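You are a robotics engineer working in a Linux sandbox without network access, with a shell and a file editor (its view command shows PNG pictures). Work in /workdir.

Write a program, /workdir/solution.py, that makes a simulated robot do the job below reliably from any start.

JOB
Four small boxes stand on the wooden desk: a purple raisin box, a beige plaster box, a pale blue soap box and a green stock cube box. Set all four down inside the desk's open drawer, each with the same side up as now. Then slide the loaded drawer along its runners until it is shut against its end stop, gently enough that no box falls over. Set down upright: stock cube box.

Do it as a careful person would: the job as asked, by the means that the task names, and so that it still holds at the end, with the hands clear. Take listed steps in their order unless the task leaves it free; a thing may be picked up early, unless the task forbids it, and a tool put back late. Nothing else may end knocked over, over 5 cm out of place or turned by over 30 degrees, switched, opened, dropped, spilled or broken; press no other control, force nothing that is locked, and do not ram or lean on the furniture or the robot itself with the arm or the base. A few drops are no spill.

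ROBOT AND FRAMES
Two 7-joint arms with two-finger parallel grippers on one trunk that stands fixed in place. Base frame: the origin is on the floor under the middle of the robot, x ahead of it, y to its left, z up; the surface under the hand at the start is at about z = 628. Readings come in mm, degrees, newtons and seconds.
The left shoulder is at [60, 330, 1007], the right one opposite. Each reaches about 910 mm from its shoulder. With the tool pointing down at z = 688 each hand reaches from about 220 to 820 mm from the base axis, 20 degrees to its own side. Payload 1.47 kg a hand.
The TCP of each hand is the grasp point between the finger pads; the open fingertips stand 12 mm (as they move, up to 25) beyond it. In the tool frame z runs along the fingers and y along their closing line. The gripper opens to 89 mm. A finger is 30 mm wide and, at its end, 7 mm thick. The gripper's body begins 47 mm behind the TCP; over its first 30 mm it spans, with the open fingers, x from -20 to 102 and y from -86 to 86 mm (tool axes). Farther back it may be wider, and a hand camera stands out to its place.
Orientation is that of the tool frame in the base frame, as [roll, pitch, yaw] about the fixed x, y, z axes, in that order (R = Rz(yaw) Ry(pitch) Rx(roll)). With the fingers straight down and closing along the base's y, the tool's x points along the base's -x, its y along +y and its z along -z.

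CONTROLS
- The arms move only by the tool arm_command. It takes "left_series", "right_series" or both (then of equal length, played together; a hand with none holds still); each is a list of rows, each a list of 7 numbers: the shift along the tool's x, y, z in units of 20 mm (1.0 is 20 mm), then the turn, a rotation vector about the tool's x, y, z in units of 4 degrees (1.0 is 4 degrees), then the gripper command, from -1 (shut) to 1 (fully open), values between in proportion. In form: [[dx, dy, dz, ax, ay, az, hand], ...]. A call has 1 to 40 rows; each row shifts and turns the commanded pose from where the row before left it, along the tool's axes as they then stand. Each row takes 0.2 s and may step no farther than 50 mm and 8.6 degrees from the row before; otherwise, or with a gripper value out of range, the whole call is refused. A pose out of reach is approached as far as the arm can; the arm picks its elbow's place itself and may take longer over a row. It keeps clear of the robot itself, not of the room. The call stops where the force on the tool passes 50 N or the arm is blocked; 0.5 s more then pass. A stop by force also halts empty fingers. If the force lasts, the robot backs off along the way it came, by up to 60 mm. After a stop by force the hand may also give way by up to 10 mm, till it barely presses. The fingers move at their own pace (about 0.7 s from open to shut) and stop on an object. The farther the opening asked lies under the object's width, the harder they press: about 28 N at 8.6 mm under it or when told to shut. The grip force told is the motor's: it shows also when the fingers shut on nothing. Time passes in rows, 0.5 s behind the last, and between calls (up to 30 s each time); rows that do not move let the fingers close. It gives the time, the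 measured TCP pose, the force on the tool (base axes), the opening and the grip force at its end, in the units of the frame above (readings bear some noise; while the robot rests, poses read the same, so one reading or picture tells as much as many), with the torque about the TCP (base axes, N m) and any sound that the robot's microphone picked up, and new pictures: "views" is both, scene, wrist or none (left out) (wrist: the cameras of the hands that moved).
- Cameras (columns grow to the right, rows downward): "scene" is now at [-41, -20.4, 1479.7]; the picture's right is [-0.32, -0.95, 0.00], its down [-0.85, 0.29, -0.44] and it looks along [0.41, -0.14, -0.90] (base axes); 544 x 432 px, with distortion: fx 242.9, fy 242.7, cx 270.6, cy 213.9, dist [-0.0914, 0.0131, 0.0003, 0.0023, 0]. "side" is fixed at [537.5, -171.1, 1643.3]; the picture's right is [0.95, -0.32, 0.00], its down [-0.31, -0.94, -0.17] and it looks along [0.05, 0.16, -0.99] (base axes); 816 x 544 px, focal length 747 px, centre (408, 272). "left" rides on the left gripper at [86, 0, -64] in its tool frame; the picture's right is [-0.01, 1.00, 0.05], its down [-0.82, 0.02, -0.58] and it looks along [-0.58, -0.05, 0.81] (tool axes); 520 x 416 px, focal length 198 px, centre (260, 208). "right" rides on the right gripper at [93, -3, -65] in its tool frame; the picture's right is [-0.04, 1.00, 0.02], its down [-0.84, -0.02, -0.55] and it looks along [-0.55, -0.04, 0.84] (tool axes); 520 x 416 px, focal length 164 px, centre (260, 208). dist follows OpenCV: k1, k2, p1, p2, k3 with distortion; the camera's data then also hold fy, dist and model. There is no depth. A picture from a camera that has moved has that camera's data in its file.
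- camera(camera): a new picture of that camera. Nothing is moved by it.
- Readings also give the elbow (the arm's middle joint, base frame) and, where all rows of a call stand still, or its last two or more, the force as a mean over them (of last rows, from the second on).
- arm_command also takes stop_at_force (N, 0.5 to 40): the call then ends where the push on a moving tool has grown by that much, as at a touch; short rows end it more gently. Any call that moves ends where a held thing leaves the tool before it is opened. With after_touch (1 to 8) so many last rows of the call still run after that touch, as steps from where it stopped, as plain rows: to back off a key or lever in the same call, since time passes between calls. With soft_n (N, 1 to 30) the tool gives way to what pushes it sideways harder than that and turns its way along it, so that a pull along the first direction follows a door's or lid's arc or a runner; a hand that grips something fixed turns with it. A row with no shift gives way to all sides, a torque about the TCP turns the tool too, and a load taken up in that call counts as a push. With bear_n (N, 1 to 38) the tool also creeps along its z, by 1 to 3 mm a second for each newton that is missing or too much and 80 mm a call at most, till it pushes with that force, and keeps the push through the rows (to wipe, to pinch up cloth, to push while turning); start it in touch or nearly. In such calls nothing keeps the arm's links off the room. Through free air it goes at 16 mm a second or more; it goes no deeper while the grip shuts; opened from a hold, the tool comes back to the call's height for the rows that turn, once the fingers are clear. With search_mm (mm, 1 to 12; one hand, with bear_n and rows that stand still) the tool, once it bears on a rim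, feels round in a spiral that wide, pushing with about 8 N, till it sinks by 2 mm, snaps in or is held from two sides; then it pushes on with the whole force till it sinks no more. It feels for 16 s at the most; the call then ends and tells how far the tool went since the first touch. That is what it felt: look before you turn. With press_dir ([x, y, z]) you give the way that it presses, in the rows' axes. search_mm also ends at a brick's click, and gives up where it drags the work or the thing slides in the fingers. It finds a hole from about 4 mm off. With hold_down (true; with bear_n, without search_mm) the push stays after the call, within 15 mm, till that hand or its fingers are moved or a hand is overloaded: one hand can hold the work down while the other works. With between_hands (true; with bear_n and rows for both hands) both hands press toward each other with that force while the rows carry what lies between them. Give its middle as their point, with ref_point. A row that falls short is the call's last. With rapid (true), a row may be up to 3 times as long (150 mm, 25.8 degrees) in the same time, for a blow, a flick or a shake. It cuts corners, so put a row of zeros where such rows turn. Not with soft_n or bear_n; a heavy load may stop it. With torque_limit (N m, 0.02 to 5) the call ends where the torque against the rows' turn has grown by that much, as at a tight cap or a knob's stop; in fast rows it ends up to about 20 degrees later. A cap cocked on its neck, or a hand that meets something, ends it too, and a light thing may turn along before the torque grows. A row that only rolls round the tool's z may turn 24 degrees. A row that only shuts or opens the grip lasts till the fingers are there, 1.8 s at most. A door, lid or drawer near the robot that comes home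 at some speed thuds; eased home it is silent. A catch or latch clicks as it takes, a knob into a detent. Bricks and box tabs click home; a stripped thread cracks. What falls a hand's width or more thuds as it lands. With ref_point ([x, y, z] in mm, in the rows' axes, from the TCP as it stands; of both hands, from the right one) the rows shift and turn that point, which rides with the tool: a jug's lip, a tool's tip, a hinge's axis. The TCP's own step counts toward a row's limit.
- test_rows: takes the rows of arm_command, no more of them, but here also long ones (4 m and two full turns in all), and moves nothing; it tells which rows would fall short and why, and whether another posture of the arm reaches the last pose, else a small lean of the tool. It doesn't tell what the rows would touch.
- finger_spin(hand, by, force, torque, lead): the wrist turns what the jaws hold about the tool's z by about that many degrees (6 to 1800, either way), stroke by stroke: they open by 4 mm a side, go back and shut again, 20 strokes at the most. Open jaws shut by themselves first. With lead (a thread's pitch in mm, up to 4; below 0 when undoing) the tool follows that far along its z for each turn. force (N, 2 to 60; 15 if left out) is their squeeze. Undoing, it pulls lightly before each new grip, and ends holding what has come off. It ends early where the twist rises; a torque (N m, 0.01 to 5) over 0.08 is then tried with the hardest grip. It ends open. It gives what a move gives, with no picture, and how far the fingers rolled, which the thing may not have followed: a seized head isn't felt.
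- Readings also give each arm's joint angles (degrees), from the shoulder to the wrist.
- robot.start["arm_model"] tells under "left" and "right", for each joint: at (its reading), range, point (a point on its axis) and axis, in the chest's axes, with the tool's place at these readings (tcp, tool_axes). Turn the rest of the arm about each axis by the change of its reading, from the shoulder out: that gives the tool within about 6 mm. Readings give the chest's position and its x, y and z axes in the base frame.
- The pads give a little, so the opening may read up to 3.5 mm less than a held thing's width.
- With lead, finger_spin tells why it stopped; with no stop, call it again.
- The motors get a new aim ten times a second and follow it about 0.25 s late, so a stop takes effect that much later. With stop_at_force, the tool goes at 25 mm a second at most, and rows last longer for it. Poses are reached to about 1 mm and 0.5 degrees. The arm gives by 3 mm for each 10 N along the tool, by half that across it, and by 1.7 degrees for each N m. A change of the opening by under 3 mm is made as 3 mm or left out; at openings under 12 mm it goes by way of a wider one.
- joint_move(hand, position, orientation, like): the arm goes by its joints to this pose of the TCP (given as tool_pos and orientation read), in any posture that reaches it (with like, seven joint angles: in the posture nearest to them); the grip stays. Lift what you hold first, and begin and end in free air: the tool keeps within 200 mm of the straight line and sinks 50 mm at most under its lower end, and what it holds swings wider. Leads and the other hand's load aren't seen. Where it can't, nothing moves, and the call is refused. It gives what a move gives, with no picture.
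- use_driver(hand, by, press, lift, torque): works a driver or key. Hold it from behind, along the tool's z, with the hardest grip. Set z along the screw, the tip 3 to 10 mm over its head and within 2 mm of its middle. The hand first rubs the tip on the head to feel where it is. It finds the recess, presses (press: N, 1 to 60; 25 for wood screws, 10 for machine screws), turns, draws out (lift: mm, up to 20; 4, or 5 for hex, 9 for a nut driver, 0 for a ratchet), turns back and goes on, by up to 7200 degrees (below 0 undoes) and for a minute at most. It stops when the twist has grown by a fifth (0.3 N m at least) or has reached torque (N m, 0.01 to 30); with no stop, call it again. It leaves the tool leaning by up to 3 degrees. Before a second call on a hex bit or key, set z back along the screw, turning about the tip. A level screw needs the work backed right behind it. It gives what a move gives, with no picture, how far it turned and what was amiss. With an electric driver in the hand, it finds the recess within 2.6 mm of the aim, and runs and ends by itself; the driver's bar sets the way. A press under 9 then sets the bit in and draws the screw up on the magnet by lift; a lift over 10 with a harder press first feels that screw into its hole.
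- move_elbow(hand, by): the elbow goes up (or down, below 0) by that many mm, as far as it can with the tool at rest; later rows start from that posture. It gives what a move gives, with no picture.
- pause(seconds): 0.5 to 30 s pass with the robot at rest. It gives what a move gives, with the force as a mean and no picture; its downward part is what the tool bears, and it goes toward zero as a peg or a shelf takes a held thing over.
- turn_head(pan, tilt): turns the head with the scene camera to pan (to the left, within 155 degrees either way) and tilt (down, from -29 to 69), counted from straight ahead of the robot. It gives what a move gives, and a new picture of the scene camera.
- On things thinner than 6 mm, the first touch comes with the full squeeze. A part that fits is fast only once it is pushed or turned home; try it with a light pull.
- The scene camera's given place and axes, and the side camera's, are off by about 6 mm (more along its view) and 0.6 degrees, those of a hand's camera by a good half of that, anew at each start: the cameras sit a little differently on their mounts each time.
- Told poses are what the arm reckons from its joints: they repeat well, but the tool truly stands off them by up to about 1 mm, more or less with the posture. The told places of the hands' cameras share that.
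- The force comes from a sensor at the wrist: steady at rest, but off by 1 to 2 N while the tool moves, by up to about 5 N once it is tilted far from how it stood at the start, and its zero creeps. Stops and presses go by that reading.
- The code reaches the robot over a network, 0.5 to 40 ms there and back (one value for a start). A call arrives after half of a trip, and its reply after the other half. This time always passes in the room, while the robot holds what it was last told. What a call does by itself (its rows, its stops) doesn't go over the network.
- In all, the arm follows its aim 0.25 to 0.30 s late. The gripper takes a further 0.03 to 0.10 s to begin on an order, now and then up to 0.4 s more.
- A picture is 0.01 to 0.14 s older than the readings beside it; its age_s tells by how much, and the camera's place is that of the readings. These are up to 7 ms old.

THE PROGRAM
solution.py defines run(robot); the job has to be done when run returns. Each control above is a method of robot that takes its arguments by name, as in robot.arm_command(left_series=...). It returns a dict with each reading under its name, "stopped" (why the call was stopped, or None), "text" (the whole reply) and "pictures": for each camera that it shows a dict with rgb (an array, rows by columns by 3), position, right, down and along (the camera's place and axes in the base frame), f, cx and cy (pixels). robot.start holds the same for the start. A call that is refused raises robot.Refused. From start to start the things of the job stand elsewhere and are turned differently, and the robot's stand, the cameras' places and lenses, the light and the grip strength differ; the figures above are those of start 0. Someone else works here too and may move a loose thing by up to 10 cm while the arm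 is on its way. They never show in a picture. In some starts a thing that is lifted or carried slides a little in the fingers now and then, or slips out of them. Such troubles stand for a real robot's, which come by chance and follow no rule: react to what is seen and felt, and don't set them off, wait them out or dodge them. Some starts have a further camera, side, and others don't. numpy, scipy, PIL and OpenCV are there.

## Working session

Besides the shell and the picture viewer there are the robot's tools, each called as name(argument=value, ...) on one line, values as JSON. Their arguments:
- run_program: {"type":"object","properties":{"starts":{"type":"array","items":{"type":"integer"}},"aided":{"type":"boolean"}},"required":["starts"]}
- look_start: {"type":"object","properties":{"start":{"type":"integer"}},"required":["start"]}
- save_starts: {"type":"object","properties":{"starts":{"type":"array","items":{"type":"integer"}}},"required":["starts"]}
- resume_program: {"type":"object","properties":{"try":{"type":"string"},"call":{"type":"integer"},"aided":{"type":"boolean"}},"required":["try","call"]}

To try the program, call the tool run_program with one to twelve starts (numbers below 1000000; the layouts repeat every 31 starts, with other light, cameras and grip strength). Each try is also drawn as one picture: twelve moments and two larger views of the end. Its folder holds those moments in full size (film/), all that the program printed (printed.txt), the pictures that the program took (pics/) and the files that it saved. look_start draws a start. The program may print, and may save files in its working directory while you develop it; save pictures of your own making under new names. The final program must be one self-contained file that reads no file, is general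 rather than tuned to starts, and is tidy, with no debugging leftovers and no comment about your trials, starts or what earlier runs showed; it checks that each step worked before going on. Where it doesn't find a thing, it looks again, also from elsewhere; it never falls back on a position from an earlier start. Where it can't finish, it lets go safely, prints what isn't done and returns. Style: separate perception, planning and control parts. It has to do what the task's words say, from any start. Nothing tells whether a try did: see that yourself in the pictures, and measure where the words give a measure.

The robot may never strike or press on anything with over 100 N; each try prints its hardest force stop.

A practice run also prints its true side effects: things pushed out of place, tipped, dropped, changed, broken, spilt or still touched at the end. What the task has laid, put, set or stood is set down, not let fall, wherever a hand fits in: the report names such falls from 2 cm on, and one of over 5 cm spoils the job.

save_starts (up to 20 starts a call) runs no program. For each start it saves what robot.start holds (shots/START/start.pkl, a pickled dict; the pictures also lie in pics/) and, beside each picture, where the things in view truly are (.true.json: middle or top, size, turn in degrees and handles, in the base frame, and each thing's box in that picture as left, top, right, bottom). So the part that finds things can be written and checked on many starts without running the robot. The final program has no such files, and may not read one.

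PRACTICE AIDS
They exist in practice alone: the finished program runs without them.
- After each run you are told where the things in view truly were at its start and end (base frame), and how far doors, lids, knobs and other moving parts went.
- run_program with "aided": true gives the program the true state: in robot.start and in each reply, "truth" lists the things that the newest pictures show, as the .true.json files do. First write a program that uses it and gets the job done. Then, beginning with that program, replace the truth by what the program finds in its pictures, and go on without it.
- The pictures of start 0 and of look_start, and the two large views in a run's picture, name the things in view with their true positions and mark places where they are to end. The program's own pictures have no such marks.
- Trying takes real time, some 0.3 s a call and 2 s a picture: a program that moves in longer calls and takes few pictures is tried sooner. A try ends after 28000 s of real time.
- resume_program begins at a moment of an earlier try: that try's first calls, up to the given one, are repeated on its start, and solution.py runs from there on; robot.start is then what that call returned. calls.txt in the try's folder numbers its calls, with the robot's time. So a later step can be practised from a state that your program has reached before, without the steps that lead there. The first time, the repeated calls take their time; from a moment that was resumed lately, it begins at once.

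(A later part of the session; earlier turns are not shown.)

```bash
cd /workdir && wc -l src/*.py && cat src/a_geom.py src/b_models.py
```

```text
  153 src/a_geom.py
  355 src/b_models.py
  557 src/c_percept.py
  490 src/d_plan.py
  104 src/e_control.py
 1659 total
"""Put four small boxes into the desk's open drawer and slide the drawer shut.

The file has five parts: geometry and models, perception, planning, control, and the job.
Lengths are in mm and angles in radians, unless a name says otherwise.

The desk frame has its origin on the desk's top, at the front edge over the middle of the
drawer; its x runs toward the back of the desk, y to the left and z up.
"""
import functools
import itertools
from dataclasses import dataclass, field, replace

import cv2
import numpy as np
from scipy import ndimage
from scipy.sparse.csgraph import dijkstra
from scipy.spatial.distance import cdist
from scipy.spatial.transform import Rotation

# ======================================================================================
# Geometry and models
# ======================================================================================

HANDS = ("left", "right")
DEG = np.pi / 180
X, Y, Z = np.eye(3)


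def other(hand):
    return HANDS[1 - HANDS.index(hand)]


def shift(x=0.0, y=0.0, z=0.0):
    """A translation as a 4 x 4 pose; arrays give a stack of poses."""
    offset = np.stack(np.broadcast_arrays(x, y, z), -1)
    pose = np.tile(np.eye(4), offset.shape[:-1] + (1, 1))
    pose[..., :3, 3] = offset
    return pose


def turn(axis, angle):
    """A rotation about a unit axis as a 4 x 4 pose; an array gives a stack of poses."""
    k = np.zeros((4, 4))
    k[:3, :3] = [[0, -axis[2], axis[1]], [axis[2], 0, -axis[0]], [-axis[1], axis[0], 0]]
    angle = np.asarray(angle, float)[..., None, None]
    return np.eye(4) + np.sin(angle) * k + (1 - np.cos(angle)) * (k @ k)


def make_pose(position, rotation):
    pose = np.eye(4)
    pose[:3, :3], pose[:3, 3] = rotation, position
    return pose


def level_pose(x, y, z, yaw):
    return shift(x, y, z) @ turn(Z, yaw)


def inverse(pose):
    return np.linalg.inv(pose)


def apply(pose, points):
    """Points (n, 3) carried by one pose or by a stack of poses."""
    return points @ np.swapaxes(pose[..., :3, :3], -1, -2) + pose[..., None, :3, 3]


def norm(vectors):
    return np.sqrt(np.einsum("...i,...i->...", vectors, vectors))


def rotation_vector(matrix):
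    return Rotation.from_matrix(matrix).as_rotvec()


def between(start, end, steps):
    """Poses evenly along the straight way from start (left out) to end."""
    share = np.arange(1, steps + 1)[:, None] / steps
    poses = shift(*(start[:3, 3] + share * (end[:3, 3] - start[:3, 3])).T)
    swing = rotation_vector(start[:3, :3].T @ end[:3, :3])
    poses[:, :3, :3] = start[:3, :3] @ Rotation.from_rotvec(share * swing).as_matrix()
    return poses


def grid(*axes):
    """Every combination of the given values, as one flat array for each axis."""
    return [a.ravel() for a in np.meshgrid(*axes, indexing="ij")]


def lattice(xs, ys, z, step):
    """A table of points that covers a level rectangle."""
    x, y = np.meshgrid(*(np.arange(low, max(low, high) + 1e-6, step) for low, high in (xs, ys)),
                       indexing="ij")
    return np.dstack([x, y, np.full(x.shape, z)])


def spread_out(points, ranked, count):
    """The first few of the ranked indices whose points lie well apart."""
    ranked, picked = np.array(ranked, int), []
    while len(ranked) and len(picked) < count:
        picked.append(ranked[0])
        ranked = ranked[norm(points[ranked] - points[ranked[0]]) > 35]
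    return picked


CORNERS = np.array(list(itertools.product((-1.0, 1.0), repeat=3)))
EDGES = np.array([pair for pair in itertools.combinations(range(8), 2)
                  if norm(CORNERS[pair[0]] - CORNERS[pair[1]]) == 2])


@dataclass(eq=False)
class Block:
    """A cuboid, by the pose of its middle and its half sizes."""
    pose: np.ndarray
    half: np.ndarray

    @staticmethod
    def spanning(frame, xs, ys, zs):
        ends = np.array([xs, ys, zs], float)
        return Block(frame @ shift(*ends.mean(1)), np.abs(ends[:, 1] - ends[:, 0]) / 2)

    def local(self, points):
        return (points - self.pose[:3, 3]) @ self.pose[:3, :3]

    def at(self, shares):
        """Points given in shares (-1 to 1) of the half sizes."""
        return apply(self.pose, shares * self.half)

    def grown(self, by):
        return Block(self.pose, self.half + by)

    def distance(self, points):
        over = np.abs(self.local(points)) - self.half
        deepest = np.maximum(np.maximum(over[..., 0], over[..., 1]), over[..., 2])
        return norm(np.maximum(over, 0)) + np.minimum(deepest, 0)

    def edges(self, count):
        """For `count` points on each edge: place, step to the next, and the two faces' normals."""
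        one, two = CORNERS[EDGES.T]
        shares = one + ((np.arange(count) + 0.5) / count)[:, None, None] * (two - one)
        faces = np.array([np.diag(middle)[middle != 0] for middle in (one + two) / 2])
        steps = (two - one) * self.half / count
        axes = np.concatenate([steps[:, None], faces], 1) @ self.pose[:3, :3].T
        return np.concatenate([self.at(shares.reshape(-1, 3))[:, None],
                               np.tile(axes, (count, 1, 1))], 1)

    def hides(self, eye, points):
        """Which of the points the block hides from the eye."""
        start = self.local(eye)
        ray = self.local(points) - start + 1e-9
        one, two = (-self.half - start) / ray, (self.half - start) / ray
        enter, leave = np.minimum(one, two).max(-1), np.maximum(one, two).min(-1)
        return (enter < leave) & (enter < 1) & (leave > 0)


# ---- The things of the job ----

BOX_SIZES = {"raisin box": (60, 42, 22), "plaster box": (100, 65, 25),
             "soap box": (88, 56, 30), "stock cube box": (70, 30, 50)}


def heading(pose):
    return np.arctan2(pose[1, 0], pose[0, 0])


@dataclass(eq=False)
class Box(Block):
    """A box at rest, its z axis vertical. `up` is the side that has to end on top."""
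    name: str = ""
    up: np.ndarray = field(default_factory=Z.copy)

    @property
    def right_way_up(self):
        return self.up[2] > 0.5

    @property
    def middle(self):
        return self.pose[:3, 3]

    @property
    def measures(self):
        """The middle of its foot, its heading and its half sizes."""
        return np.r_[self.middle - self.half[2] * Z, heading(self.pose), self.half]

    @measures.setter
    def measures(self, values):
        self.half = values[4:]
        self.pose = level_pose(*values[:4]) @ shift(z=self.half[2])

    def expected(self):
        """What the measures are taken to be before any picture, and how nearly."""
        half = np.sort(BOX_SIZES[self.name])[np.argsort(np.argsort(self.half))] / 2
        return np.r_[self.measures[:4], half], np.r_[20, 20, 20, 0.3, 0.02 * half]

    def parts(self):
        """The blocks to trace in pictures, each with its colours and its points to an edge."""
        return [(self, PRINT, 9)]


def outline_balls(half):
    """Points over the surface of a cuboid, as balls without a radius."""
    shares = np.array(grid(*[np.linspace(-1, 1, int(h // 12) + 2) for h in half])).T
    shares = shares[(np.abs(shares) == 1).any(1)]
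    return np.c_[shares * half, np.zeros(len(shares))]


@dataclass(eq=False)
class Desk:
    """The desk and its drawer. The sizes are first guesses, which the pictures refine."""
    frame: np.ndarray
    opening: float
    floor: float = -108.0
    left_end: float = 282.0
    slab: float = 27.0
    front_half: float = 217.0
    front_top: float = -30.5
    wall_half: float = 211.5
    wall_top: float = -46.0

    SIZES = ("floor", "left_end", "slab", "front_half", "front_top", "wall_half", "wall_top")
    FRONT_THICK = 19.0
    FRONT_HIGH = 88.0
    WALL = 12.0
    DEPTH = 700.0
    RECESS = 17.0       # of the shut drawer's face behind the desk's edge

    @property
    def measures(self):
        return np.r_[self.frame[:3, 3], heading(self.frame), self.opening,
                     [getattr(self, size) for size in self.SIZES]]

    @measures.setter
    def measures(self, values):
        self.frame, self.opening = level_pose(*values[:4]), values[4]
        vars(self).update(zip(self.SIZES, values[5:]))

    def expected(self):
        sizes = np.array([getattr(Desk, size) for size in self.SIZES])
        return np.r_[self.measures[:5], sizes], np.r_[20, 20, 6, 0.1, 20, 1 + 0.01 * np.abs(sizes)]

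    def parts(self):
        near_top = self.block((0, 1200), (-700, self.left_end), (-self.slab, 0))
        body = self.block((self.face + self.FRONT_THICK, 200), (-self.wall_half, self.wall_half),
                          (self.floor - 8, self.wall_top))
        return [(near_top, ("veneer",), 60), (self.front(), ("veneer",), 16), (body, ("lining",), 24)]

    @property
    def face(self):
        return self.RECESS - self.opening

    @property
    def inside(self):
        """The x and y ranges of the drawer's floor that lie open to above."""
        half = self.wall_half - self.WALL
        return (self.face + self.FRONT_THICK + self.WALL, 0.0), (-half, half)

    def block(self, xs, ys, zs):
        return Block.spanning(self.frame, xs, ys, zs)

    def to_base(self, points):
        return np.asarray(points, float) @ self.frame[:3, :3].T + self.frame[:3, 3]

    def local(self, points):
        return (points - self.frame[:3, 3]) @ self.frame[:3, :3]

    def top(self):
        return self.block((0, self.DEPTH), (-900, self.left_end), (-self.slab, 0))

    def front(self):
        return self.block((self.face, self.face + self.FRONT_THICK),
                          (-self.front_half, self.front_half),
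                          (self.front_top - self.FRONT_HIGH, self.front_top))

    def walls(self):
        (near, _), (_, half) = self.inside
        heights = (self.floor - 8, self.wall_top)
        sides = [self.block((near - self.WALL, 60), (s * half, s * (half + self.WALL)), heights)
                 for s in (-1, 1)]
        return sides + [self.block((near - self.WALL, near), (-half, half), heights)]

    def knob(self):
        middle = self.front_top - self.FRONT_HIGH / 2
        return self.block((self.face - 33, self.face), (-14, 14), (middle - 14, middle + 14))

    def supports(self):
        """The desk's top and the drawer's floor."""
        (near, _), ys = self.inside
        return [self.top(), self.block((near, 60), ys, (self.floor - 15, self.floor))]

    def underframe(self):
        return self.block((self.RECESS, self.DEPTH), (-900, self.left_end - 10), (-700, -self.slab))

    def flanks(self):
        """The underframe to either side of the drawer."""
        return [self.block((self.RECESS - 5, self.DEPTH), ys, (-700, -self.slab))
                for ys in ((-900, -self.wall_half), (self.wall_half, self.left_end - 10))]

    def fittings(self):
        return [self.front(), self.knob(), *self.walls(), self.underframe()]

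    def screens(self):
        """What can hide the inside of the drawer."""
        return [self.top(), self.front(), *self.walls()]

    def keep_out(self):
        """Room that the job does not need, and where other furniture stands."""
        return [self.block((-500, 60), (-1500, -390), (-700, 290)),     # the seat at the desk
                self.block((50, 700), (-1500, -180), (0, 220)),         # the far end of the top
                self.block((510, 700), (-1500, 60), (0, 500)),          # the back of the top
                self.block((680, 900), (-1500, 2000), (-700, 1500)),    # the wall
                self.block((130, 700), (830, 2000), (-700, 1500))]      # the doorway

    def holds(self, box):
        """Whether the box stands on the drawer's floor."""
        x, y, z = self.local(box.pose[:3, 3])
        (near, _), (_, half) = self.inside
        return x > near and abs(y) < half and abs(z - box.half[2] - self.floor) < 12


@dataclass
class Clutter:
    """Tall things on the desk: a map of the distance from their footprints."""
    frame: np.ndarray   # of the map's first cell
    cell: float
    spacing: np.ndarray

    HEIGHT = 205.0

    def distance(self, points):
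        local = (points - self.frame[:3, 3]) @ self.frame[:3, :3]
        index = np.moveaxis(local[..., :2], -1, 0) / self.cell
        last = np.reshape(self.spacing.shape, (2,) + (1,) * (index.ndim - 1)) - 1
        on_map = np.clip(index, 0, last)
        aside = ndimage.map_coordinates(self.spacing, on_map, order=1)
        off_map = np.hypot(*(index - on_map)) * self.cell
        aside = np.where(off_map > 0, np.hypot(np.maximum(aside, 0), off_map), aside)
        above = np.maximum(local[..., 2] - self.HEIGHT, -local[..., 2])
        return np.where(above > 0, np.hypot(np.maximum(aside, 0), above), aside)


# ---- The robot ----

FULL_GAP = 88.8
DOWN = turn(Y, np.pi)


def knuckle_angle(gap):
    return np.arcsin((gap / 2 - 9) / 55)


def fingertip(gap):
    """How far the fingertips stand beyond the TCP; the linkage swings them out as it shuts."""
    return 55 * np.cos(knuckle_angle(gap)) - 30


def pad_balls(gap):
    """The finger pads as rows of x, y, z and radius in the tool frame."""
    x, y, back = grid((-12.8, -4.3, 4.3, 12.8), (-1, 1), (3.2, 12, 22, 34))
    return np.c_[x, y * (gap / 2 + 3.2), fingertip(gap) - back, np.full(x.size, 3.2)]


def linkage_balls(gap):
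    """What carries the pads."""
    tip, side, swing = fingertip(gap), gap / 2, knuckle_angle(gap) + 22 * DEG
    half = [(x, side + 8.5, tip - back, 4) for x in (-5, 5) for back in (14, 24, 34)]
    half += [(x, side + 11, tip - 46, 7) for x in (-9, 0, 9)]
    half += [(0, side + 18.5, tip - 53.5, 9), (0, side + 26, tip - 61, 9)]
    half += [(0, 35 + r * np.sin(swing), r * np.cos(swing) - 91, 11) for r in (30, 49)]
    return np.array(half + [(x, -y, z, r) for x, y, z, r in half])


def housing_balls(lens):
    """The gripper's body and what is mounted on it, given the camera's pose on the tool."""
    balls = [(x, y, -57, 13) for x in (-13, 13) for y in (-39, -13, 13, 39)]
    balls += [(x, y, -80, 21) for x in (-9, 9) for y in (-32, 0, 32)]
    balls += [(x, y, -106, 26) for x in (-8, 8) for y in (-26, 0, 26)]
    balls += [(x, y, -132, 31) for x in (-7, 7) for y in (-18, 18)]
    balls += [(-46, y, z, 14) for y in (-7, 7) for z in (-91, -111)]
    balls += [(0, 0, -163, 41), (0, -44, -165, 14)]
    camera = lens[:3, 3] - 15 * lens[:3, 2]
    balls += [(*(camera + s * ([35, 0, -124] - camera)), 10) for s in (0.4, 0.6, 0.8)]
    return np.array(balls + [(*camera, 25)])


def carried(pose, balls):
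    """Centres and radii of balls that ride on a pose or on a stack of poses."""
    return apply(pose, balls[:, :3]), balls[:, 3]


class Arm:
    """Kinematics and shape of one arm. The methods take stacks of postures or poses."""

    # Link number, centre (from the shoulder, with all joints at zero) and radius.
    SHAPE = [(1, 0, 0, 0, 68), (1, 0, 0, 80, 58), (1, 0, 0, 150, 56), (2, 0, 0, 220, 56),
             (2, 52, -22, 293, 56), (2, 52, 22, 293, 56), (3, -22, 0, 345, 56),
             (3, -25, 0, 410, 56), (4, -25, 0, 470, 58), (4, -25, 0, 530, 58),
             (4, -25, 0, 585, 60), (4, -25, -22, 636, 50), (4, -25, 22, 636, 50),
             (5, -101, 0, 628, 47), (5, -101, 0, 672, 45), (5, -70, 0, 660, 45)]
    LEVER = 300.0   # the shift that weighs as much as a turn of one radian

    def __init__(self, model, chest, lens):
        self.rest = np.radians(model["at"])
        low, high = np.radians(model["range"]).T
        self.low, self.high = low + 8 * DEG, high - 8 * DEG
        self.low[[3, 5]] = 34 * DEG, -45 * DEG      # neither stretched out nor folded up
        self.high[[3, 5]] = 165 * DEG, 150 * DEG
        self.points = apply(chest, np.array(model["point"], float))
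        axes = np.array(model["axis"], float) @ chest[:3, :3].T
        self.axes = axes / norm(axes)[:, None]
        tool_axes = Rotation.from_matrix(np.array(model["tool_axes"]).T).as_matrix()
        self.rest_tool = chest @ make_pose(model["tcp"], tool_axes)
        self.shoulder = self.points[0]
        self.sense = np.sign(self.axes[0, 2])
        self.lens = lens
        self.housing = housing_balls(lens)
        zero = self.links(np.zeros(7))
        self.shape = [(link, apply(inverse(zero[link]), (self.shoulder + centre)[None]))
                      for link, *centre, _ in self.SHAPE]
        self.radii = np.array([ball[-1] for ball in self.SHAPE], float)

    def links(self, q):
        """The motion of each link away from the rest posture."""
        frames, frame = [], np.eye(4)
        for i, (point, axis) in enumerate(zip(self.points, self.axes)):
            step = turn(axis, q[..., i] - self.rest[i])
            step[..., :3, 3] = point - step[..., :3, :3] @ point
            frame = frame @ step
            frames.append(frame)
        return frames

    def tool(self, q):
        return self.links(q)[-1] @ self.rest_tool

    def hand_balls(self, gap):
        return np.vstack([pad_balls(gap), linkage_balls(gap), self.housing])

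    def link_balls(self, q):
        frames = self.links(q)
        return np.concatenate([apply(frames[i], at) for i, at in self.shape], -2), self.radii

    def coarse_balls(self, q):
        """The whole arm in one posture, for the other arm to keep away from."""
        hand = np.array([(0, 0, -130, 65), (0, -40, -40, 62), (0, 40, -40, 62), (85, 0, -82, 40)])
        return np.vstack([np.column_stack(self.link_balls(q)),
                          np.column_stack(carried(self.tool(q), hand))])

    def _correction(self, q, goals, free):
        """One damped least-squares step toward the goals, and the distance left."""
        frames = np.stack(self.links(q), 1)
        tool = frames[:, -1] @ self.rest_tool
        axes = np.einsum("njab,jb->nja", frames[..., :3, :3], self.axes)
        points = np.einsum("njab,jb->nja", frames[..., :3, :3], self.points) + frames[..., :3, 3]
        sweep = np.cross(axes, tool[:, None, :3, 3] - points) / self.LEVER
        columns = np.concatenate([sweep, axes], -1) * free[..., None]
        error = np.c_[(goals[:, :3, 3] - tool[:, :3, 3]) / self.LEVER,
                      rotation_vector(goals[:, :3, :3] @ tool[:, :3, :3].transpose(0, 2, 1))]
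        square = columns.transpose(0, 2, 1) @ columns + 3e-4 * np.eye(6)
        step = (columns @ np.linalg.solve(square, error[..., None]))[..., 0]
        step *= np.minimum(1, 0.45 / (np.abs(step).max(1, keepdims=True) + 1e-9))
        return step, norm(error) * self.LEVER

    def solve(self, goals, seeds=None, slack=0.0, rounds=16):
        """Postures for the goals, from the seeds or else with the elbow up, and which reach."""
        q = self.elbow_up(goals) if seeds is None else np.broadcast_to(seeds, (len(goals), 7))
        q, free = q.copy(), np.ones((len(goals), 7))
        low, high = self.low - slack, self.high + slack
        busy = np.arange(len(goals))
        for _ in range(rounds):
            step, left = self._correction(q[busy], goals[busy], free[busy])
            busy, step = busy[left > 0.2], step[left > 0.2]
            if not len(busy):
                break
            wanted = q[busy] + step
            q[busy] = np.clip(wanted, low, high)
            free[busy] = np.where(q[busy] == wanted, 1.0, 0.02)
        return q, ~np.isin(np.arange(len(goals)), busy)

    def follow(self, q, ways):
        """The postures along straight moves, given as (step, move, 4, 4), and which get through."""
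        postures, through = [], np.ones(len(q), bool)
        for goals in ways:
            q, reached = self.solve(goals, q, slack=4 * DEG, rounds=6)
            through &= reached & (np.minimum(q - self.low, self.high - q).min(1) > -3.9 * DEG)
            postures.append(q)
        return np.array(postures), through

    def elbow_up(self, goals):
        """Rough postures for the goals, with the arm in a vertical plane."""
        wrist = goals[:, :3, 3] - 247 * goals[:, :3, 2] - self.shoulder
        bearing = np.arctan2(wrist[:, 1], wrist[:, 0])
        outward = goals[:, 0, 2] * np.cos(bearing) + goals[:, 1, 2] * np.sin(bearing)
        q = np.tile(np.radians([0.0, 15, 0, 105, 0, 60, 0]), (len(goals), 1))
        q[:, 0] = self.sense * bearing
        q[:, 5] -= np.arctan2(outward, -goals[:, 2, 2])
        rest = self.tool(q)[:, :3, :3].transpose(0, 2, 1) @ goals[:, :3, :3]
        roll = np.arctan2(rest[:, 1, 0] - rest[:, 0, 1], rest[:, 0, 0] + rest[:, 1, 1])
        q[:, 6] = self.sense * roll
        return np.clip(q, self.low, self.high)

    def strain(self, q):
        """A cost for postures that are near a limit, stretched, or have the elbow swung out."""
        frames = self.links(q)
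        elbow = apply(frames[2], self.points[3:4])[..., 0, :] - self.shoulder
        wrist = apply(frames[3], self.points[4:5])[..., 0, :] - self.shoulder
        across = np.cross(elbow, wrist)
        swung = np.abs(across[..., 2]) / norm(across)
        room = np.minimum(q - self.low, self.high - q)
        return (np.maximum(1 - room / (15 * DEG), 0) ** 2).sum(-1) * 1.5 + 4 * swung ** 2
```

```bash
cd /workdir && cat src/c_percept.py
```

```text
# ======================================================================================
# Perception
# ======================================================================================

# A tone is log(red / green), log(green / blue) and the log of the brightness against the
# desk's. A printed or shaded surface shows the tones of streaks: from, to and spread.
TOP_TONE, FLOOR_TONE = (0.48, 0.68, 0.0), (0.28, 0.43, 0.25)
PALETTE = {
    "veneer": [((0.40, 0.45, 0.20), (0.62, 1.10, -0.60), (0.04, 0.15, 0.24)),
               ((0.45, 0.50, 0.10), (0.28, 0.24, 0.50), (0.035, 0.07, 0.15))],
    "lining": [((0.23, 0.36, 0.45), (0.35, 0.56, -0.20), (0.025, 0.07, 0.22))],
    "dark": [((0.02, 0.02, -0.35), (0.15, 0.13, -1.60), (0.06, 0.07, 0.22))],
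    "paper": [((0.00, 0.03, 0.85), (0.11, 0.19, 0.75), (0.045, 0.05, 0.24))],
    "blue": [((-0.11, -0.03, 0.80), (0.02, 0.04, 0.20), (0.05, 0.055, 0.20))],
    "purple": [((0.12, -0.08, 0.40), (0.48, -0.50, -0.40), (0.07, 0.10, 0.30))],
    "maroon": [((0.18, 0.13, 0.55), (0.78, 0.32, -0.35), (0.07, 0.08, 0.22))],
    "green": [((-0.04, 0.33, 0.55), (-0.12, 1.20, -0.10), (0.06, 0.09, 0.20)),
              ((0.02, 0.45, 0.10), (0.08, 1.00, -0.80), (0.07, 0.17, 0.22))]}
WOOD = ("veneer", "lining")
PRINT = ("paper", "blue", "purple", "maroon", "green")
BOX_COLOURS = {"raisin box": ("purple",), "plaster box": ("paper", "maroon"),
               "soap box": ("paper", "blue"), "stock cube box": ("green",)}


def streak_likelihood(tones, start, end, spread):
    start, end, spread = np.float32([start, end, spread])
    way, offset = (end - start) / spread, (tones - start) / spread
    along = offset @ way
    share = np.clip(along / (way @ way), 0, 1)
    square = norm(offset) ** 2 - 2 * share * along + share ** 2 * (way @ way)
    return (1 + square / 6) ** -4.5 / (spread.prod() * (2.35 + norm(way)))


def sample(image, pixels):
    """The image's values at a table of pixel places."""
    return cv2.remap(image, np.float32(pixels), None, cv2.INTER_LINEAR,
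                     borderMode=cv2.BORDER_REPLICATE)


def camera_pose(picture):
    axes = np.c_[picture["right"], picture["down"], picture["along"]]
    return make_pose(picture["position"], Rotation.from_matrix(axes).as_matrix())


class Mount:
    """How far a camera sits off its told place: a shift and a turn, in its own axes."""

    def __init__(self, millimetres, degrees):
        self.spread = np.r_[millimetres * np.array([1, 1, 2]), np.full(3, degrees * DEG)]
        self.offset = np.eye(4)

    @property
    def measures(self):
        return np.r_[self.offset[:3, 3], rotation_vector(self.offset[:3, :3])]

    @measures.setter
    def measures(self, values):
        self.offset = make_pose(values[:3], Rotation.from_rotvec(values[3:]).as_matrix())

    def expected(self):
        return np.zeros(6), self.spread


@dataclass(eq=False)
class Fingertips:
    """The ends of a hand's fingers. Their known place tells how its camera is mounted."""
    tool: np.ndarray
    gap: float
    measures: tuple = ()

    def expected(self):
        return (), ()

    def _pads(self, start, end):
        tip, side = fingertip(self.gap), self.gap / 2
        return [Block.spanning(self.tool, (-13.7, 15.2), (s * side, s * (side + 7.6)),
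                               (tip - start, tip - end)) for s in (-1, 1)]

    def parts(self):
        return [(pad, ("dark",), 14) for pad in self._pads(2.2, 32)]

    def roots(self):
        """Where the pads join the rest of the fingers and have no outline."""
        return [root.grown(4) for root in self._pads(32, 32)]


class View:
    """One picture, with its camera and with the robot's own parts masked out."""

    STRIDE = 4

    def __init__(self, picture, mount, robot_balls, fingertips=None):
        self.mount, self.fingertips = mount, fingertips
        self.told = camera_pose(picture)
        self.focal = np.array([picture["f"], picture.get("fy", picture["f"])])
        self.centre = np.array([picture["cx"], picture["cy"]]) - 0.5
        self.distortion = np.array(picture.get("dist", np.zeros(5)), float)
        self.rgb = cv2.GaussianBlur(np.asarray(picture["rgb"], np.float32), (0, 0), 0.6)
        self.rgb *= max(1.0, 190 / (np.percentile(self.rgb, 99) + 1))
        self.size = np.array(self.rgb.shape[1::-1])
        red, green, blue = np.moveaxis(np.log(self.rgb + 8), -1, 0)
        self.tones = np.dstack([red - green, green - blue, (red + green + blue) / 3])
        self.rays = self._rays()
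        self.unmasked = self._unmasked(robot_balls)
        self.shares = {}

    @property
    def pose(self):
        return self.told @ self.mount.offset

    @property
    def eye(self):
        return self.pose[:3, 3]

    def _rays(self):
        columns, rows = (np.arange(0, n, self.STRIDE) + self.STRIDE / 2 for n in self.size)
        flat = (np.stack(np.meshgrid(columns, rows), -1) - self.centre) / self.focal
        rays = cv2.undistortPoints(flat.reshape(-1, 1, 2), np.eye(3), self.distortion)[:, 0]
        rays = np.c_[rays, np.ones(len(rays))].reshape(len(rows), len(columns), 3)
        return rays / norm(rays)[..., None]

    def _unmasked(self, balls):
        centres, radii = apply(inverse(self.pose), balls[:, :3]), balls[:, 3] + 3
        edge = np.sqrt(np.maximum(norm(centres) ** 2 - radii ** 2, 0))
        return ~(self.rays @ centres[edge > 0].T > edge[edge > 0]).any(-1)

    def local(self, points):
        return (points - self.eye) @ self.pose[:3, :3]

    def project(self, points):
        """Pixel places of points; those behind or far beside the camera land off the picture."""
        local = self.local(points)
        flat = local[..., :2] / np.maximum(local[..., 2:], 1e-3)
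        if self.distortion.any():
            k1, k2, p1, p2, k3 = self.distortion
            x, y = np.moveaxis(np.clip(flat, -2, 2), -1, 0)
            r = x * x + y * y
            bend = np.stack([2 * p1 * x * y + p2 * (r + 2 * x * x),
                             2 * p2 * x * y + p1 * (r + 2 * y * y)], -1)
            scale = 1 + r * (k1 + r * (k2 + r * k3))
            flat = np.where(r[..., None] < 4, flat * scale[..., None] + bend, flat)
        return np.clip(flat, -50, 50) * self.focal + self.centre

    def open_at(self, pixels):
        inside = ((pixels > 2) & (pixels < self.size - 3)).all(-1)
        cells = (np.clip(pixels, 0, self.size - 1) / self.STRIDE).astype(int)
        return inside & self.unmasked[cells[..., 1], cells[..., 0]]

    def shows(self, points, past=()):
        """Which points are in the picture, hidden neither by the robot nor by the given blocks."""
        shown = self.open_at(self.project(points))
        for block in past:
            shown &= ~block.hides(self.eye, points)
        return shown

    def brownness(self, least=0.13, most=1.0):
        """From 1 for browns with a redness in this range to -1 for all other tones."""
        smooth = cv2.blur(self.tones, (5, 5))
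        grey = smooth[(np.abs(smooth[..., 1]) < 0.14) & (np.abs(smooth[..., 2] - 4.5) < 0.9)]
        cast = np.median(np.vstack([grey, np.zeros(3)]), 0) * (1, 1, 0)
        red, yellow, light = np.moveaxis(self.tones - np.float32(cast), -1, 0)
        margins = [(red - least) / 0.05, (most - red) / 0.08, (yellow - 0.2) / 0.07,
                   (light - 3.5) / 0.2]
        return np.clip(np.minimum.reduce(margins), -1, 1)

    def sort_colours(self, desk):
        """Takes the colour cast and the exposure from the wood, and applies the palette."""
        top = desk.to_base(lattice((10, 420), (-30, desk.left_end - 10), 0, 12))
        floor = desk.to_base(lattice((min(desk.face + 30, -12), 0), desk.inside[1], desk.floor + 1, 12))
        brown, casts = self.brownness(), []
        for points, tone, past in ((top, TOP_TONE, []), (floor, FLOOR_TONE, desk.screens())):
            pixels = self.project(points)
            wood = self.shows(points, past) & (sample(brown, pixels) > -0.5)
            casts.append(sample(self.tones, pixels)[wood] - tone)
        casts = np.vstack(casts + [np.tile((0, 0, 4.4), (5, 1))])
        cast, odds = np.median(casts, 0), {}
        for name, streaks in PALETTE.items():
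            tones = self.tones - np.float32(cast * ((1, 0.5, 1) if name in WOOD else (0.5, 0.3, 1)))
            odds[name] = np.mean([streak_likelihood(tones, *streak) for streak in streaks], 0)
        total = sum(odds.values()) + 0.1
        self.shares = {name: np.float32(part / total) for name, part in odds.items()}

    def share(self, names):
        """For each pixel, the chance that it shows one of the named surfaces."""
        return sum(self.shares[name] for name in names)


def overlay(views, images, points):
    """What each view's image holds at a table of points; NaN where it does not show them."""
    return np.array([np.where(view.shows(points), sample(image, view.project(points)), np.nan)
                     for view, image in zip(views, images)])


def consensus(layers):
    """Agreement of overlaid evidence, in which a no weighs more than a yes."""
    known = ~np.isnan(layers)
    weights = known * np.where(layers < 0, 2.5, 1.0)
    return (weights * np.nan_to_num(layers)).sum(0) / np.maximum(weights.sum(0), 1)


# ---- Fitting models to edges ----

@dataclass
class Trace:
    """Where points of a thing's outline were found in one view."""
    view: View
    thing: object
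    index: np.ndarray       # into the thing's edge points
    pixels: np.ndarray
    normals: np.ndarray
    sureness: np.ndarray    # from 0, where no edge showed, to 1
    spread: np.ndarray      # in pixels

    def errors(self, points):
        away = self.view.project(points) - self.pixels
        return (away * self.normals).sum(1) / self.spread

    def agrees(self):
        errors = self.errors(edge_points(self.thing)[self.index])
        return (self.sureness > 0.3) & (np.abs(errors) < 1.2)


def edge_points(thing):
    return np.vstack([block.edges(count)[:, 0] for block, _, count in thing.parts()])


def trace_outline(view, thing, reach, screens, backdrops):
    """Looks for a thing's outline within `reach` mm of where the model has it.

    Points are left out where a screen hides them or a backdrop of like colour lies behind them.
    """
    found, first = [], 0
    for block, colours, count in thing.parts():
        edges = block.edges(count)
        points, sight = edges[:, 0], edges[:, 0] - view.eye
        facing = np.einsum("nfi,ni->nf", edges[:, 2:], sight) < 0
        depth = view.local(points)[:, 2]
        usable = (facing[:, 0] != facing[:, 1]) & (depth > 40)
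        apart = norm(view.project(points + edges[:, 1]) - view.project(points))
        usable &= (np.arange(len(edges)) // len(EDGES) + 1) % np.ceil(2.5 / (apart + 1e-6)) == 0
        own = thing is view.fingertips
        usable &= own | view.shows(points)
        for screen in screens:
            usable &= ~screen.hides(view.eye, points - 4 * sight / norm(sight)[:, None])
        for backdrop in backdrops:
            usable &= ~backdrop.hides(view.eye, points + 0.6 * sight)
        index = np.flatnonzero(usable)
        if len(index):
            pixels, normals, sureness, spread = find_edges(view, edges[index], colours, reach)
            sureness *= own | view.open_at(pixels + 2 * normals)
            found.append((index + first, pixels, normals, sureness, spread))
        first += len(edges)
    return [Trace(view, thing, *map(np.concatenate, zip(*found)))] if found else []


def trace_scene(views, desk, boxes, reach):
    traces = []
    for view in views:
        screens = [screen.grown(-1) for screen in desk.screens()] + desk.keep_out()
        traces += trace_outline(view, desk, reach, screens, desk.flanks() + boxes)
        if view.fingertips:
            traces += trace_outline(view, view.fingertips, min(reach, 6), view.fingertips.roots(), [])
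        for box in boxes:
            screens = [screen.grown(4) for screen in desk.screens()] if desk.holds(box) else []
            others = [b.grown(3) for b in boxes if b is not box]
            traces += trace_outline(view, box, reach, screens, others)
    return traces


def find_edges(view, edges, colours, reach):
    """Across each edge point, the sharpest step from these colours to others."""
    points = edges[:, 0]
    pixels = view.project(points)
    along = view.project(points + 0.1 * edges[:, 1]) - pixels
    along /= norm(along)[:, None] + 1e-9
    normals = along @ [[0, 1], [-1, 0]]
    outward = view.project(points + edges[:, 2] + edges[:, 3]) - pixels
    normals *= np.sign((normals * outward).sum(1))[:, None]
    scale = view.focal[0] / view.local(points)[:, 2]
    limit = np.clip(reach * scale, 2.5, 25)
    steps = np.arange(-limit.max() - 4, limit.max() + 4, 0.4)
    lines = pixels[:, None] + steps[:, None] * normals[:, None]
    inside, rgb = (np.mean([sample(image, lines + side * along[:, None]) for side in (-1.5, 0, 1.5)], 0)
                   for image in (view.share(colours), view.rgb))
    contrast = ndimage.correlate1d(inside, np.r_[np.ones(10), 0, -np.ones(10)] / 10, axis=1)
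    sharpness = norm(np.gradient(rgb, axis=1)) + 1.5
    merit = np.maximum(contrast, 0) ** 1.5 * sharpness * (np.abs(steps) < limit[:, None])
    best = np.arange(len(points)), merit.argmax(1)
    sureness = np.clip((contrast[best] - 0.15) / 0.4, 0, 1)
    return lines[best], normals, sureness, np.hypot(1.0, scale)


def adjust(traces, desk, tolerance):
    """Moves the things and the cameras' mounts so that the outlines fall on their traces."""
    things = list(dict.fromkeys([desk] + [trace.thing for trace in traces]))
    unknowns = things + list(dict.fromkeys(trace.view.mount for trace in traces))
    ends = np.cumsum([len(unknown.measures) for unknown in unknowns])
    columns = dict(zip(unknowns, np.split(np.arange(ends[-1]), ends[:-1])))
    for _ in range(3):
        values = np.concatenate([unknown.measures for unknown in unknowns])
        expected, spread = np.hstack([unknown.expected() for unknown in unknowns])
        rows, errors = [np.diag(1 / spread)], [(values - expected) / spread]
        for box in (thing for thing in things if isinstance(thing, Box)):
            resting = np.zeros((1, len(values)))    # its foot less the height of what it stands on
            resting[0, [columns[box][2], 2, 5]] = 4, -4, -4 * desk.holds(box)
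            rows.append(resting)
            errors.append(resting @ values)
        shapes = {thing: edge_motions(thing) for thing in things}
        for trace in traces:
            points, motions = (part[trace.index] for part in shapes[trace.thing])
            error = trace.errors(points)
            pull = np.stack([(trace.errors(points + 0.1 * axis) - error) / 0.1 for axis in (X, Y, Z)], 1)
            axes = trace.view.pose[:3, :3]
            row = np.zeros((len(points), len(values)))
            row[:, columns[trace.thing]] = np.einsum("ni,nik->nk", pull, motions)
            row[:, columns[trace.view.mount]] = -np.c_[pull @ axes,
                                                       np.cross(points - trace.view.eye, pull) @ axes]
            weight = trace.sureness / (1 + (error / tolerance) ** 2)
            rows.append(row * weight[:, None])
            errors.append(error * weight)
        rows, errors = np.vstack(rows), np.concatenate(errors)
        values = values - np.linalg.solve(rows.T @ rows, rows.T @ errors)
        for unknown in unknowns:
            unknown.measures = values[columns[unknown]]


def edge_motions(thing):
    """A thing's edge points, and how they move with each of its measures."""
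    points, probe = edge_points(thing), replace(thing)
    motions = np.zeros(points.shape + (len(thing.measures),))
    for i, step in enumerate(1e-3 * np.eye(len(thing.measures))):
        probe.measures = thing.measures + step
        motions[..., i] = (edge_points(probe) - points) / 1e-3
    return points, motions


def support(traces, thing):
    """The share of a thing's outline that showed where the model has it, and of how many points."""
    agrees = [a for trace in traces if trace.thing is thing for a in trace.agrees()]
    return sum(agrees) / max(len(agrees), 1), len(agrees)


# ---- Finding the desk ----

def guess_desks(views, height):
    """Rough places for the desk, each with a score up to 1, from its outline seen from above."""
    cell = 10.0
    plane = lattice((-500, 1500), (-1300, 1300), height, cell)
    top, lining, drawer = (
        np.float32(consensus(overlay(views, [v.brownness(*red) for v in views], plane - drop * Z)))
        for drop, red in ((0, (0.25, 1)), (45, (0.13, 0.4)), (45, (0.13, 1))))
    offsets = lattice((-600, 600), (-600, 600), 0, cell)
    end, half = Desk.left_end, Desk.front_half
    patches = [(top, 2.0, (10, 480), (20, end - 5)), (top, 1.0, (10, 480), (end - 60, end - 5)),
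               (top, 1.0, (0, 40), (-450, end - 5)), (top, -2.0, (-80, 480), (end + 5, end + 80)),
               (lining, 2.0, (-150, -10), (25 - half, half - 25)),
               (drawer, 1.0, (-170, 0), (5 - half, half - 5)),
               (drawer, -0.7, (-400, -310), (-half, half)),
               (drawer, -0.7, (-260, -10), (half + 5, half + 70)),
               (drawer, -1.0, (-260, -10), (-half - 70, -half - 5))]
    yaws, scores = np.arange(0, 360, 3) * DEG, []
    for axes in turn(Z, yaws)[:, :3, :3]:
        x, y, _ = np.moveaxis(offsets @ axes, -1, 0)
        score = 0
        for layer in (top, lining, drawer):
            masks = [(weight, (x > xs[0]) & (x < xs[1]) & (y > ys[0]) & (y < ys[1]))
                     for which, weight, xs, ys in patches if which is layer]
            kernel = sum(weight * mask / mask.sum() for weight, mask in masks)
            score = score + cv2.filter2D(layer, -1, kernel, borderType=cv2.BORDER_CONSTANT)
        within_reach = (plane @ axes[:, 0] > 100) & (norm(plane[..., :2]) < 1100)
        scores.append(score * within_reach / sum(abs(patch[1]) for patch in patches))
    scores = np.array(scores)
    for _ in range(4):
        k, *spot = np.unravel_index(scores.argmax(), scores.shape)
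        origin = plane[tuple(spot)]
        yield Desk(level_pose(*origin, yaws[k]), 190.0), scores.max()
        scores[(np.cos(yaws - yaws[k]) > 0.9)[:, None, None] & (norm(plane - origin) < 120)] = 0


def find_opening(views, desk):
    """How far the drawer stands out, roughly: where most of its outline shows."""
    def merit(opening):
        traces = trace_scene(views, replace(desk, opening=opening), [], 10)
        return sum((trace.sureness - 0.5).sum() for trace in traces)

    return max(np.arange(0, 380, 12.0), key=merit)


def find_clutter(views, desk, boxes):
    """Tall things stand where the desk's top is covered in every view, and not by the boxes."""
    cell, corner = 2.0, (0, -200)
    points = desk.to_base(lattice((corner[0], 480), (corner[1], desk.left_end - 4), 0, cell))
    wood = overlay(views, [view.share(WOOD) for view in views], points)
    for layer, view in zip(wood, views):
        layer[~view.shows(points, [box.grown(1.5) for box in boxes])] = np.nan
    covered = (wood < 0.5).any(0) & ~(wood >= 0.5).any(0)
    disc = cv2.getStructuringElement(cv2.MORPH_ELLIPSE, (5, 5))
    covered = cv2.morphologyEx(np.uint8(covered), cv2.MORPH_OPEN, disc)
    footprints = np.zeros_like(covered)
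    footprints[25:, 0] = 1
    for contour in cv2.findContours(covered, cv2.RETR_EXTERNAL, cv2.CHAIN_APPROX_SIMPLE)[0]:
        if cv2.contourArea(contour) * cell ** 2 > 900:
            cv2.fillPoly(footprints, [contour], 1)
    spacing = (ndimage.distance_transform_edt(1 - footprints)
               - ndimage.distance_transform_edt(footprints)) * cell
    return Clutter(desk.frame @ shift(*corner), cell, spacing)


# ---- Finding the boxes ----

class BoxSearch:
    """Searches views for boxes that stand on the desk's top or on the drawer's floor."""

    def __init__(self, views, desk, in_drawer):
        self.views, self.desk = views, desk
        self.random = np.random.default_rng(0)
        self.level = desk.floor if in_drawer else 0.0
        self.area = desk.inside if in_drawer else ((0, 480), (-170, desk.left_end))
        self.weights = [self._weights(view, in_drawer) for view in views]

    def _weights(self, view, in_drawer):
        """How much each pixel tells: nothing where the robot or the desk is in the way."""
        desk, eye = self.desk, self.desk.local(view.eye)
        rays = view.rays @ (desk.frame[:3, :3].T @ view.pose[:3, :3]).T
        height = desk.wall_top if in_drawer else 25.0
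        hits = eye + rays * (height - eye[2]) / np.minimum(rays[..., 2:], -1e-3)
        low, high = np.array(self.area).T
        outside = np.maximum(low - hits[..., :2], hits[..., :2] - high)
        if in_drawer:
            tells = (hits[..., 0] > low[0]) & (outside[..., 1] < 0)
            for screen in desk.top(), desk.front():
                tells &= ~screen.hides(view.eye, desk.to_base(hits))
        else:
            tells = outside.max(-1) < 50
        return cv2.resize(np.float32(tells & view.unmasked), tuple(view.size))

    def candidates(self, name, height=None):
        """Likely poses of a box: the area that each explains, and the box."""
        images = [weights * (0.7 * view.share(BOX_COLOURS[name]) + 0.6 * view.share(PRINT)
                             - 0.7 * view.share(WOOD) - 0.3)
                  for view, weights in zip(self.views, self.weights)]
        spots = self.desk.to_base(lattice(*self.area, self.level, 5))
        heat = np.nansum(overlay(self.views, images, spots + 20 * Z), 0)
        heat = cv2.GaussianBlur(heat, (0, 0), 2.2)
        warm = heat > max(0.1, 0.3 * heat.max())
        sums, seen = ([image.cumsum(1) for image in group] for group in (images, self.weights))
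        sizes, found = np.sort(BOX_SIZES[name])[::-1] / 2, []
        for seed in spots[warm][spread_out(spots[warm], np.argsort(-heat[warm]), 6)]:
            stands = [self._climb(sums, seed, Box(np.eye(4), sizes[order], name))
                      for order in ([0, 1, 2], [0, 2, 1], [1, 2, 0])]
            area, box = max(stands, key=lambda stand: stand[0])
            shown = self._total(seen, box.at(CORNERS)[None], seed)[0]
            box.dbg=(round(area/shown,2),[round(a/area,2) for a,_ in stands],round(area))
            if area > max(0.3 * shown, 500):
                found.append((area, box))
        return found

    def _climb(self, sums, seed, box):
        """Sets the box where its outline takes in most evidence, near the seed."""
        best = np.c_[np.tile(seed[:2], (12, 1)), np.arange(12) * 15 * DEG]
        for spread in (11, 7, 4, 2.5, 1.2):
            noise = self.random.normal(size=(12, *best.shape)) * spread * np.array([1, 1, 1.3 * DEG])
            tries = np.vstack([best, *(best + noise)])
            poses = level_pose(*tries.T[:2], seed[2] + box.half[2], tries[:, 2])
            totals = self._total(sums, apply(poses, CORNERS * box.half), seed)
            best = tries[np.argsort(-totals)[:6]]
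        box.pose = poses[totals.argmax()]
        return totals.max(), box

    def _total(self, sums, corners, seed):
        """The evidence within the outlines of cuboids, over all views, in square mm."""
        total = np.zeros(len(corners))
        for view, running in zip(self.views, sums):
            depth = view.local(seed)[2]
            if depth > 60:
                total += outline_sums(running, view.project(corners)) * (depth / view.focal[0]) ** 2
        return total


def outline_sums(running, corners):
    """An image's sum within each cuboid's outline, from its running sums along the rows."""
    height, width = running.shape
    top, bottom = (np.clip(end(corners[..., 1], 1), 0, height - 1) for end in (np.min, np.max))
    rows = top[:, None] + (bottom - top)[:, None] * (np.arange(16) + 0.5) / 16
    start, way = corners[:, EDGES[:, 0], None], np.diff(corners[:, EDGES], axis=2)
    share = (rows[:, None] - start[..., 1]) / (way[..., 1] + 1e-9)
    crossed, columns = np.abs(share - 0.5) <= 0.5, start[..., 0] + share * way[..., 0]
    left, right = (sample(running, np.dstack([np.clip(ends - 0.5, 0, width - 1), rows])) for ends in
                   (np.where(crossed, columns, width).min(1), np.where(crossed, columns, 0).max(1)))
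    return (right - left).mean(1) * (bottom - top)


def find_boxes(views, desk, names, known=()):
    """Those of the named boxes that the views show, no two of them in one place."""
    searches = [BoxSearch(views, desk, in_drawer) for in_drawer in (False, True)]
    options = [[c for search in searches for c in search.candidates(name)] + [(0, None)]
               for name in names]

    @functools.cache
    def overlap(one, two):
        return one.distance(two.at(lattice((-1, 1), (-1, 1), -0.3, 0.25).reshape(-1, 3))).min() < -5

    def worth(choice):
        boxes = [box for _, box in choice if box] + list(known)
        return -1 if any(overlap(*pair) for pair in itertools.combinations(boxes, 2)) else sum(area for area, _ in choice)

    return [box for _, box in max(itertools.product(*options), key=worth) if box]


EXTRA=0
class Scene:
    """What is known of the desk, the boxes and the things around them."""

    DESK_HEIGHT = 740.0     # of a usual desk: where the search begins

    def __init__(self):
        self.desk, self.clutter = None, None
        self.boxes, self.traces = {}, []

    def _fit(self, views, desk, boxes, reaches):
        """Fits the desk and the boxes to new views and to the earlier traces."""
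        for reach in reaches:
            fresh = trace_scene(views, desk, boxes, reach)
            adjust(self.traces + fresh, desk, max(1.0, reach / 5))
        return fresh

    def locate_desk(self, views):
        rated = []
        for desk, score in guess_desks(views, self.DESK_HEIGHT):
            if rated and score + 1.5 < max(rated)[0] - EXTRA:
                break
            for view in views:
                view.mount.offset = np.eye(4)
                view.sort_colours(desk)
            desk.opening = max(find_opening(views, desk), 100)
            traces = self._fit(views, desk, [], (45, 30, 18, 10, 6))
            share, count = support(traces, desk)
            boxes = find_boxes(views, desk, BOX_SIZES)
            rated.append((score + share * min(count / 200, 1) + len(boxes) / 8, len(rated), desk, score, share,count,len(boxes)))
        for view in views:
            view.mount.offset = np.eye(4)
        self.rated=rated
        self.desk = max(rated)[2]

    def survey(self, views):
        for view in views:
            view.sort_colours(self.desk)
        if not self.traces:
            self.desk.opening = find_opening(views, self.desk)
            self._fit(views, self.desk, [], (30, 18, 10, 6))
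        boxes = find_boxes(views, self.desk, BOX_SIZES)
        fresh = self._fit(views, self.desk, boxes, (8, 5, 3))
        self.traces += fresh
        self.boxes = {box.name: box for box in boxes}
        self.clutter = find_clutter(views, self.desk, boxes)
```

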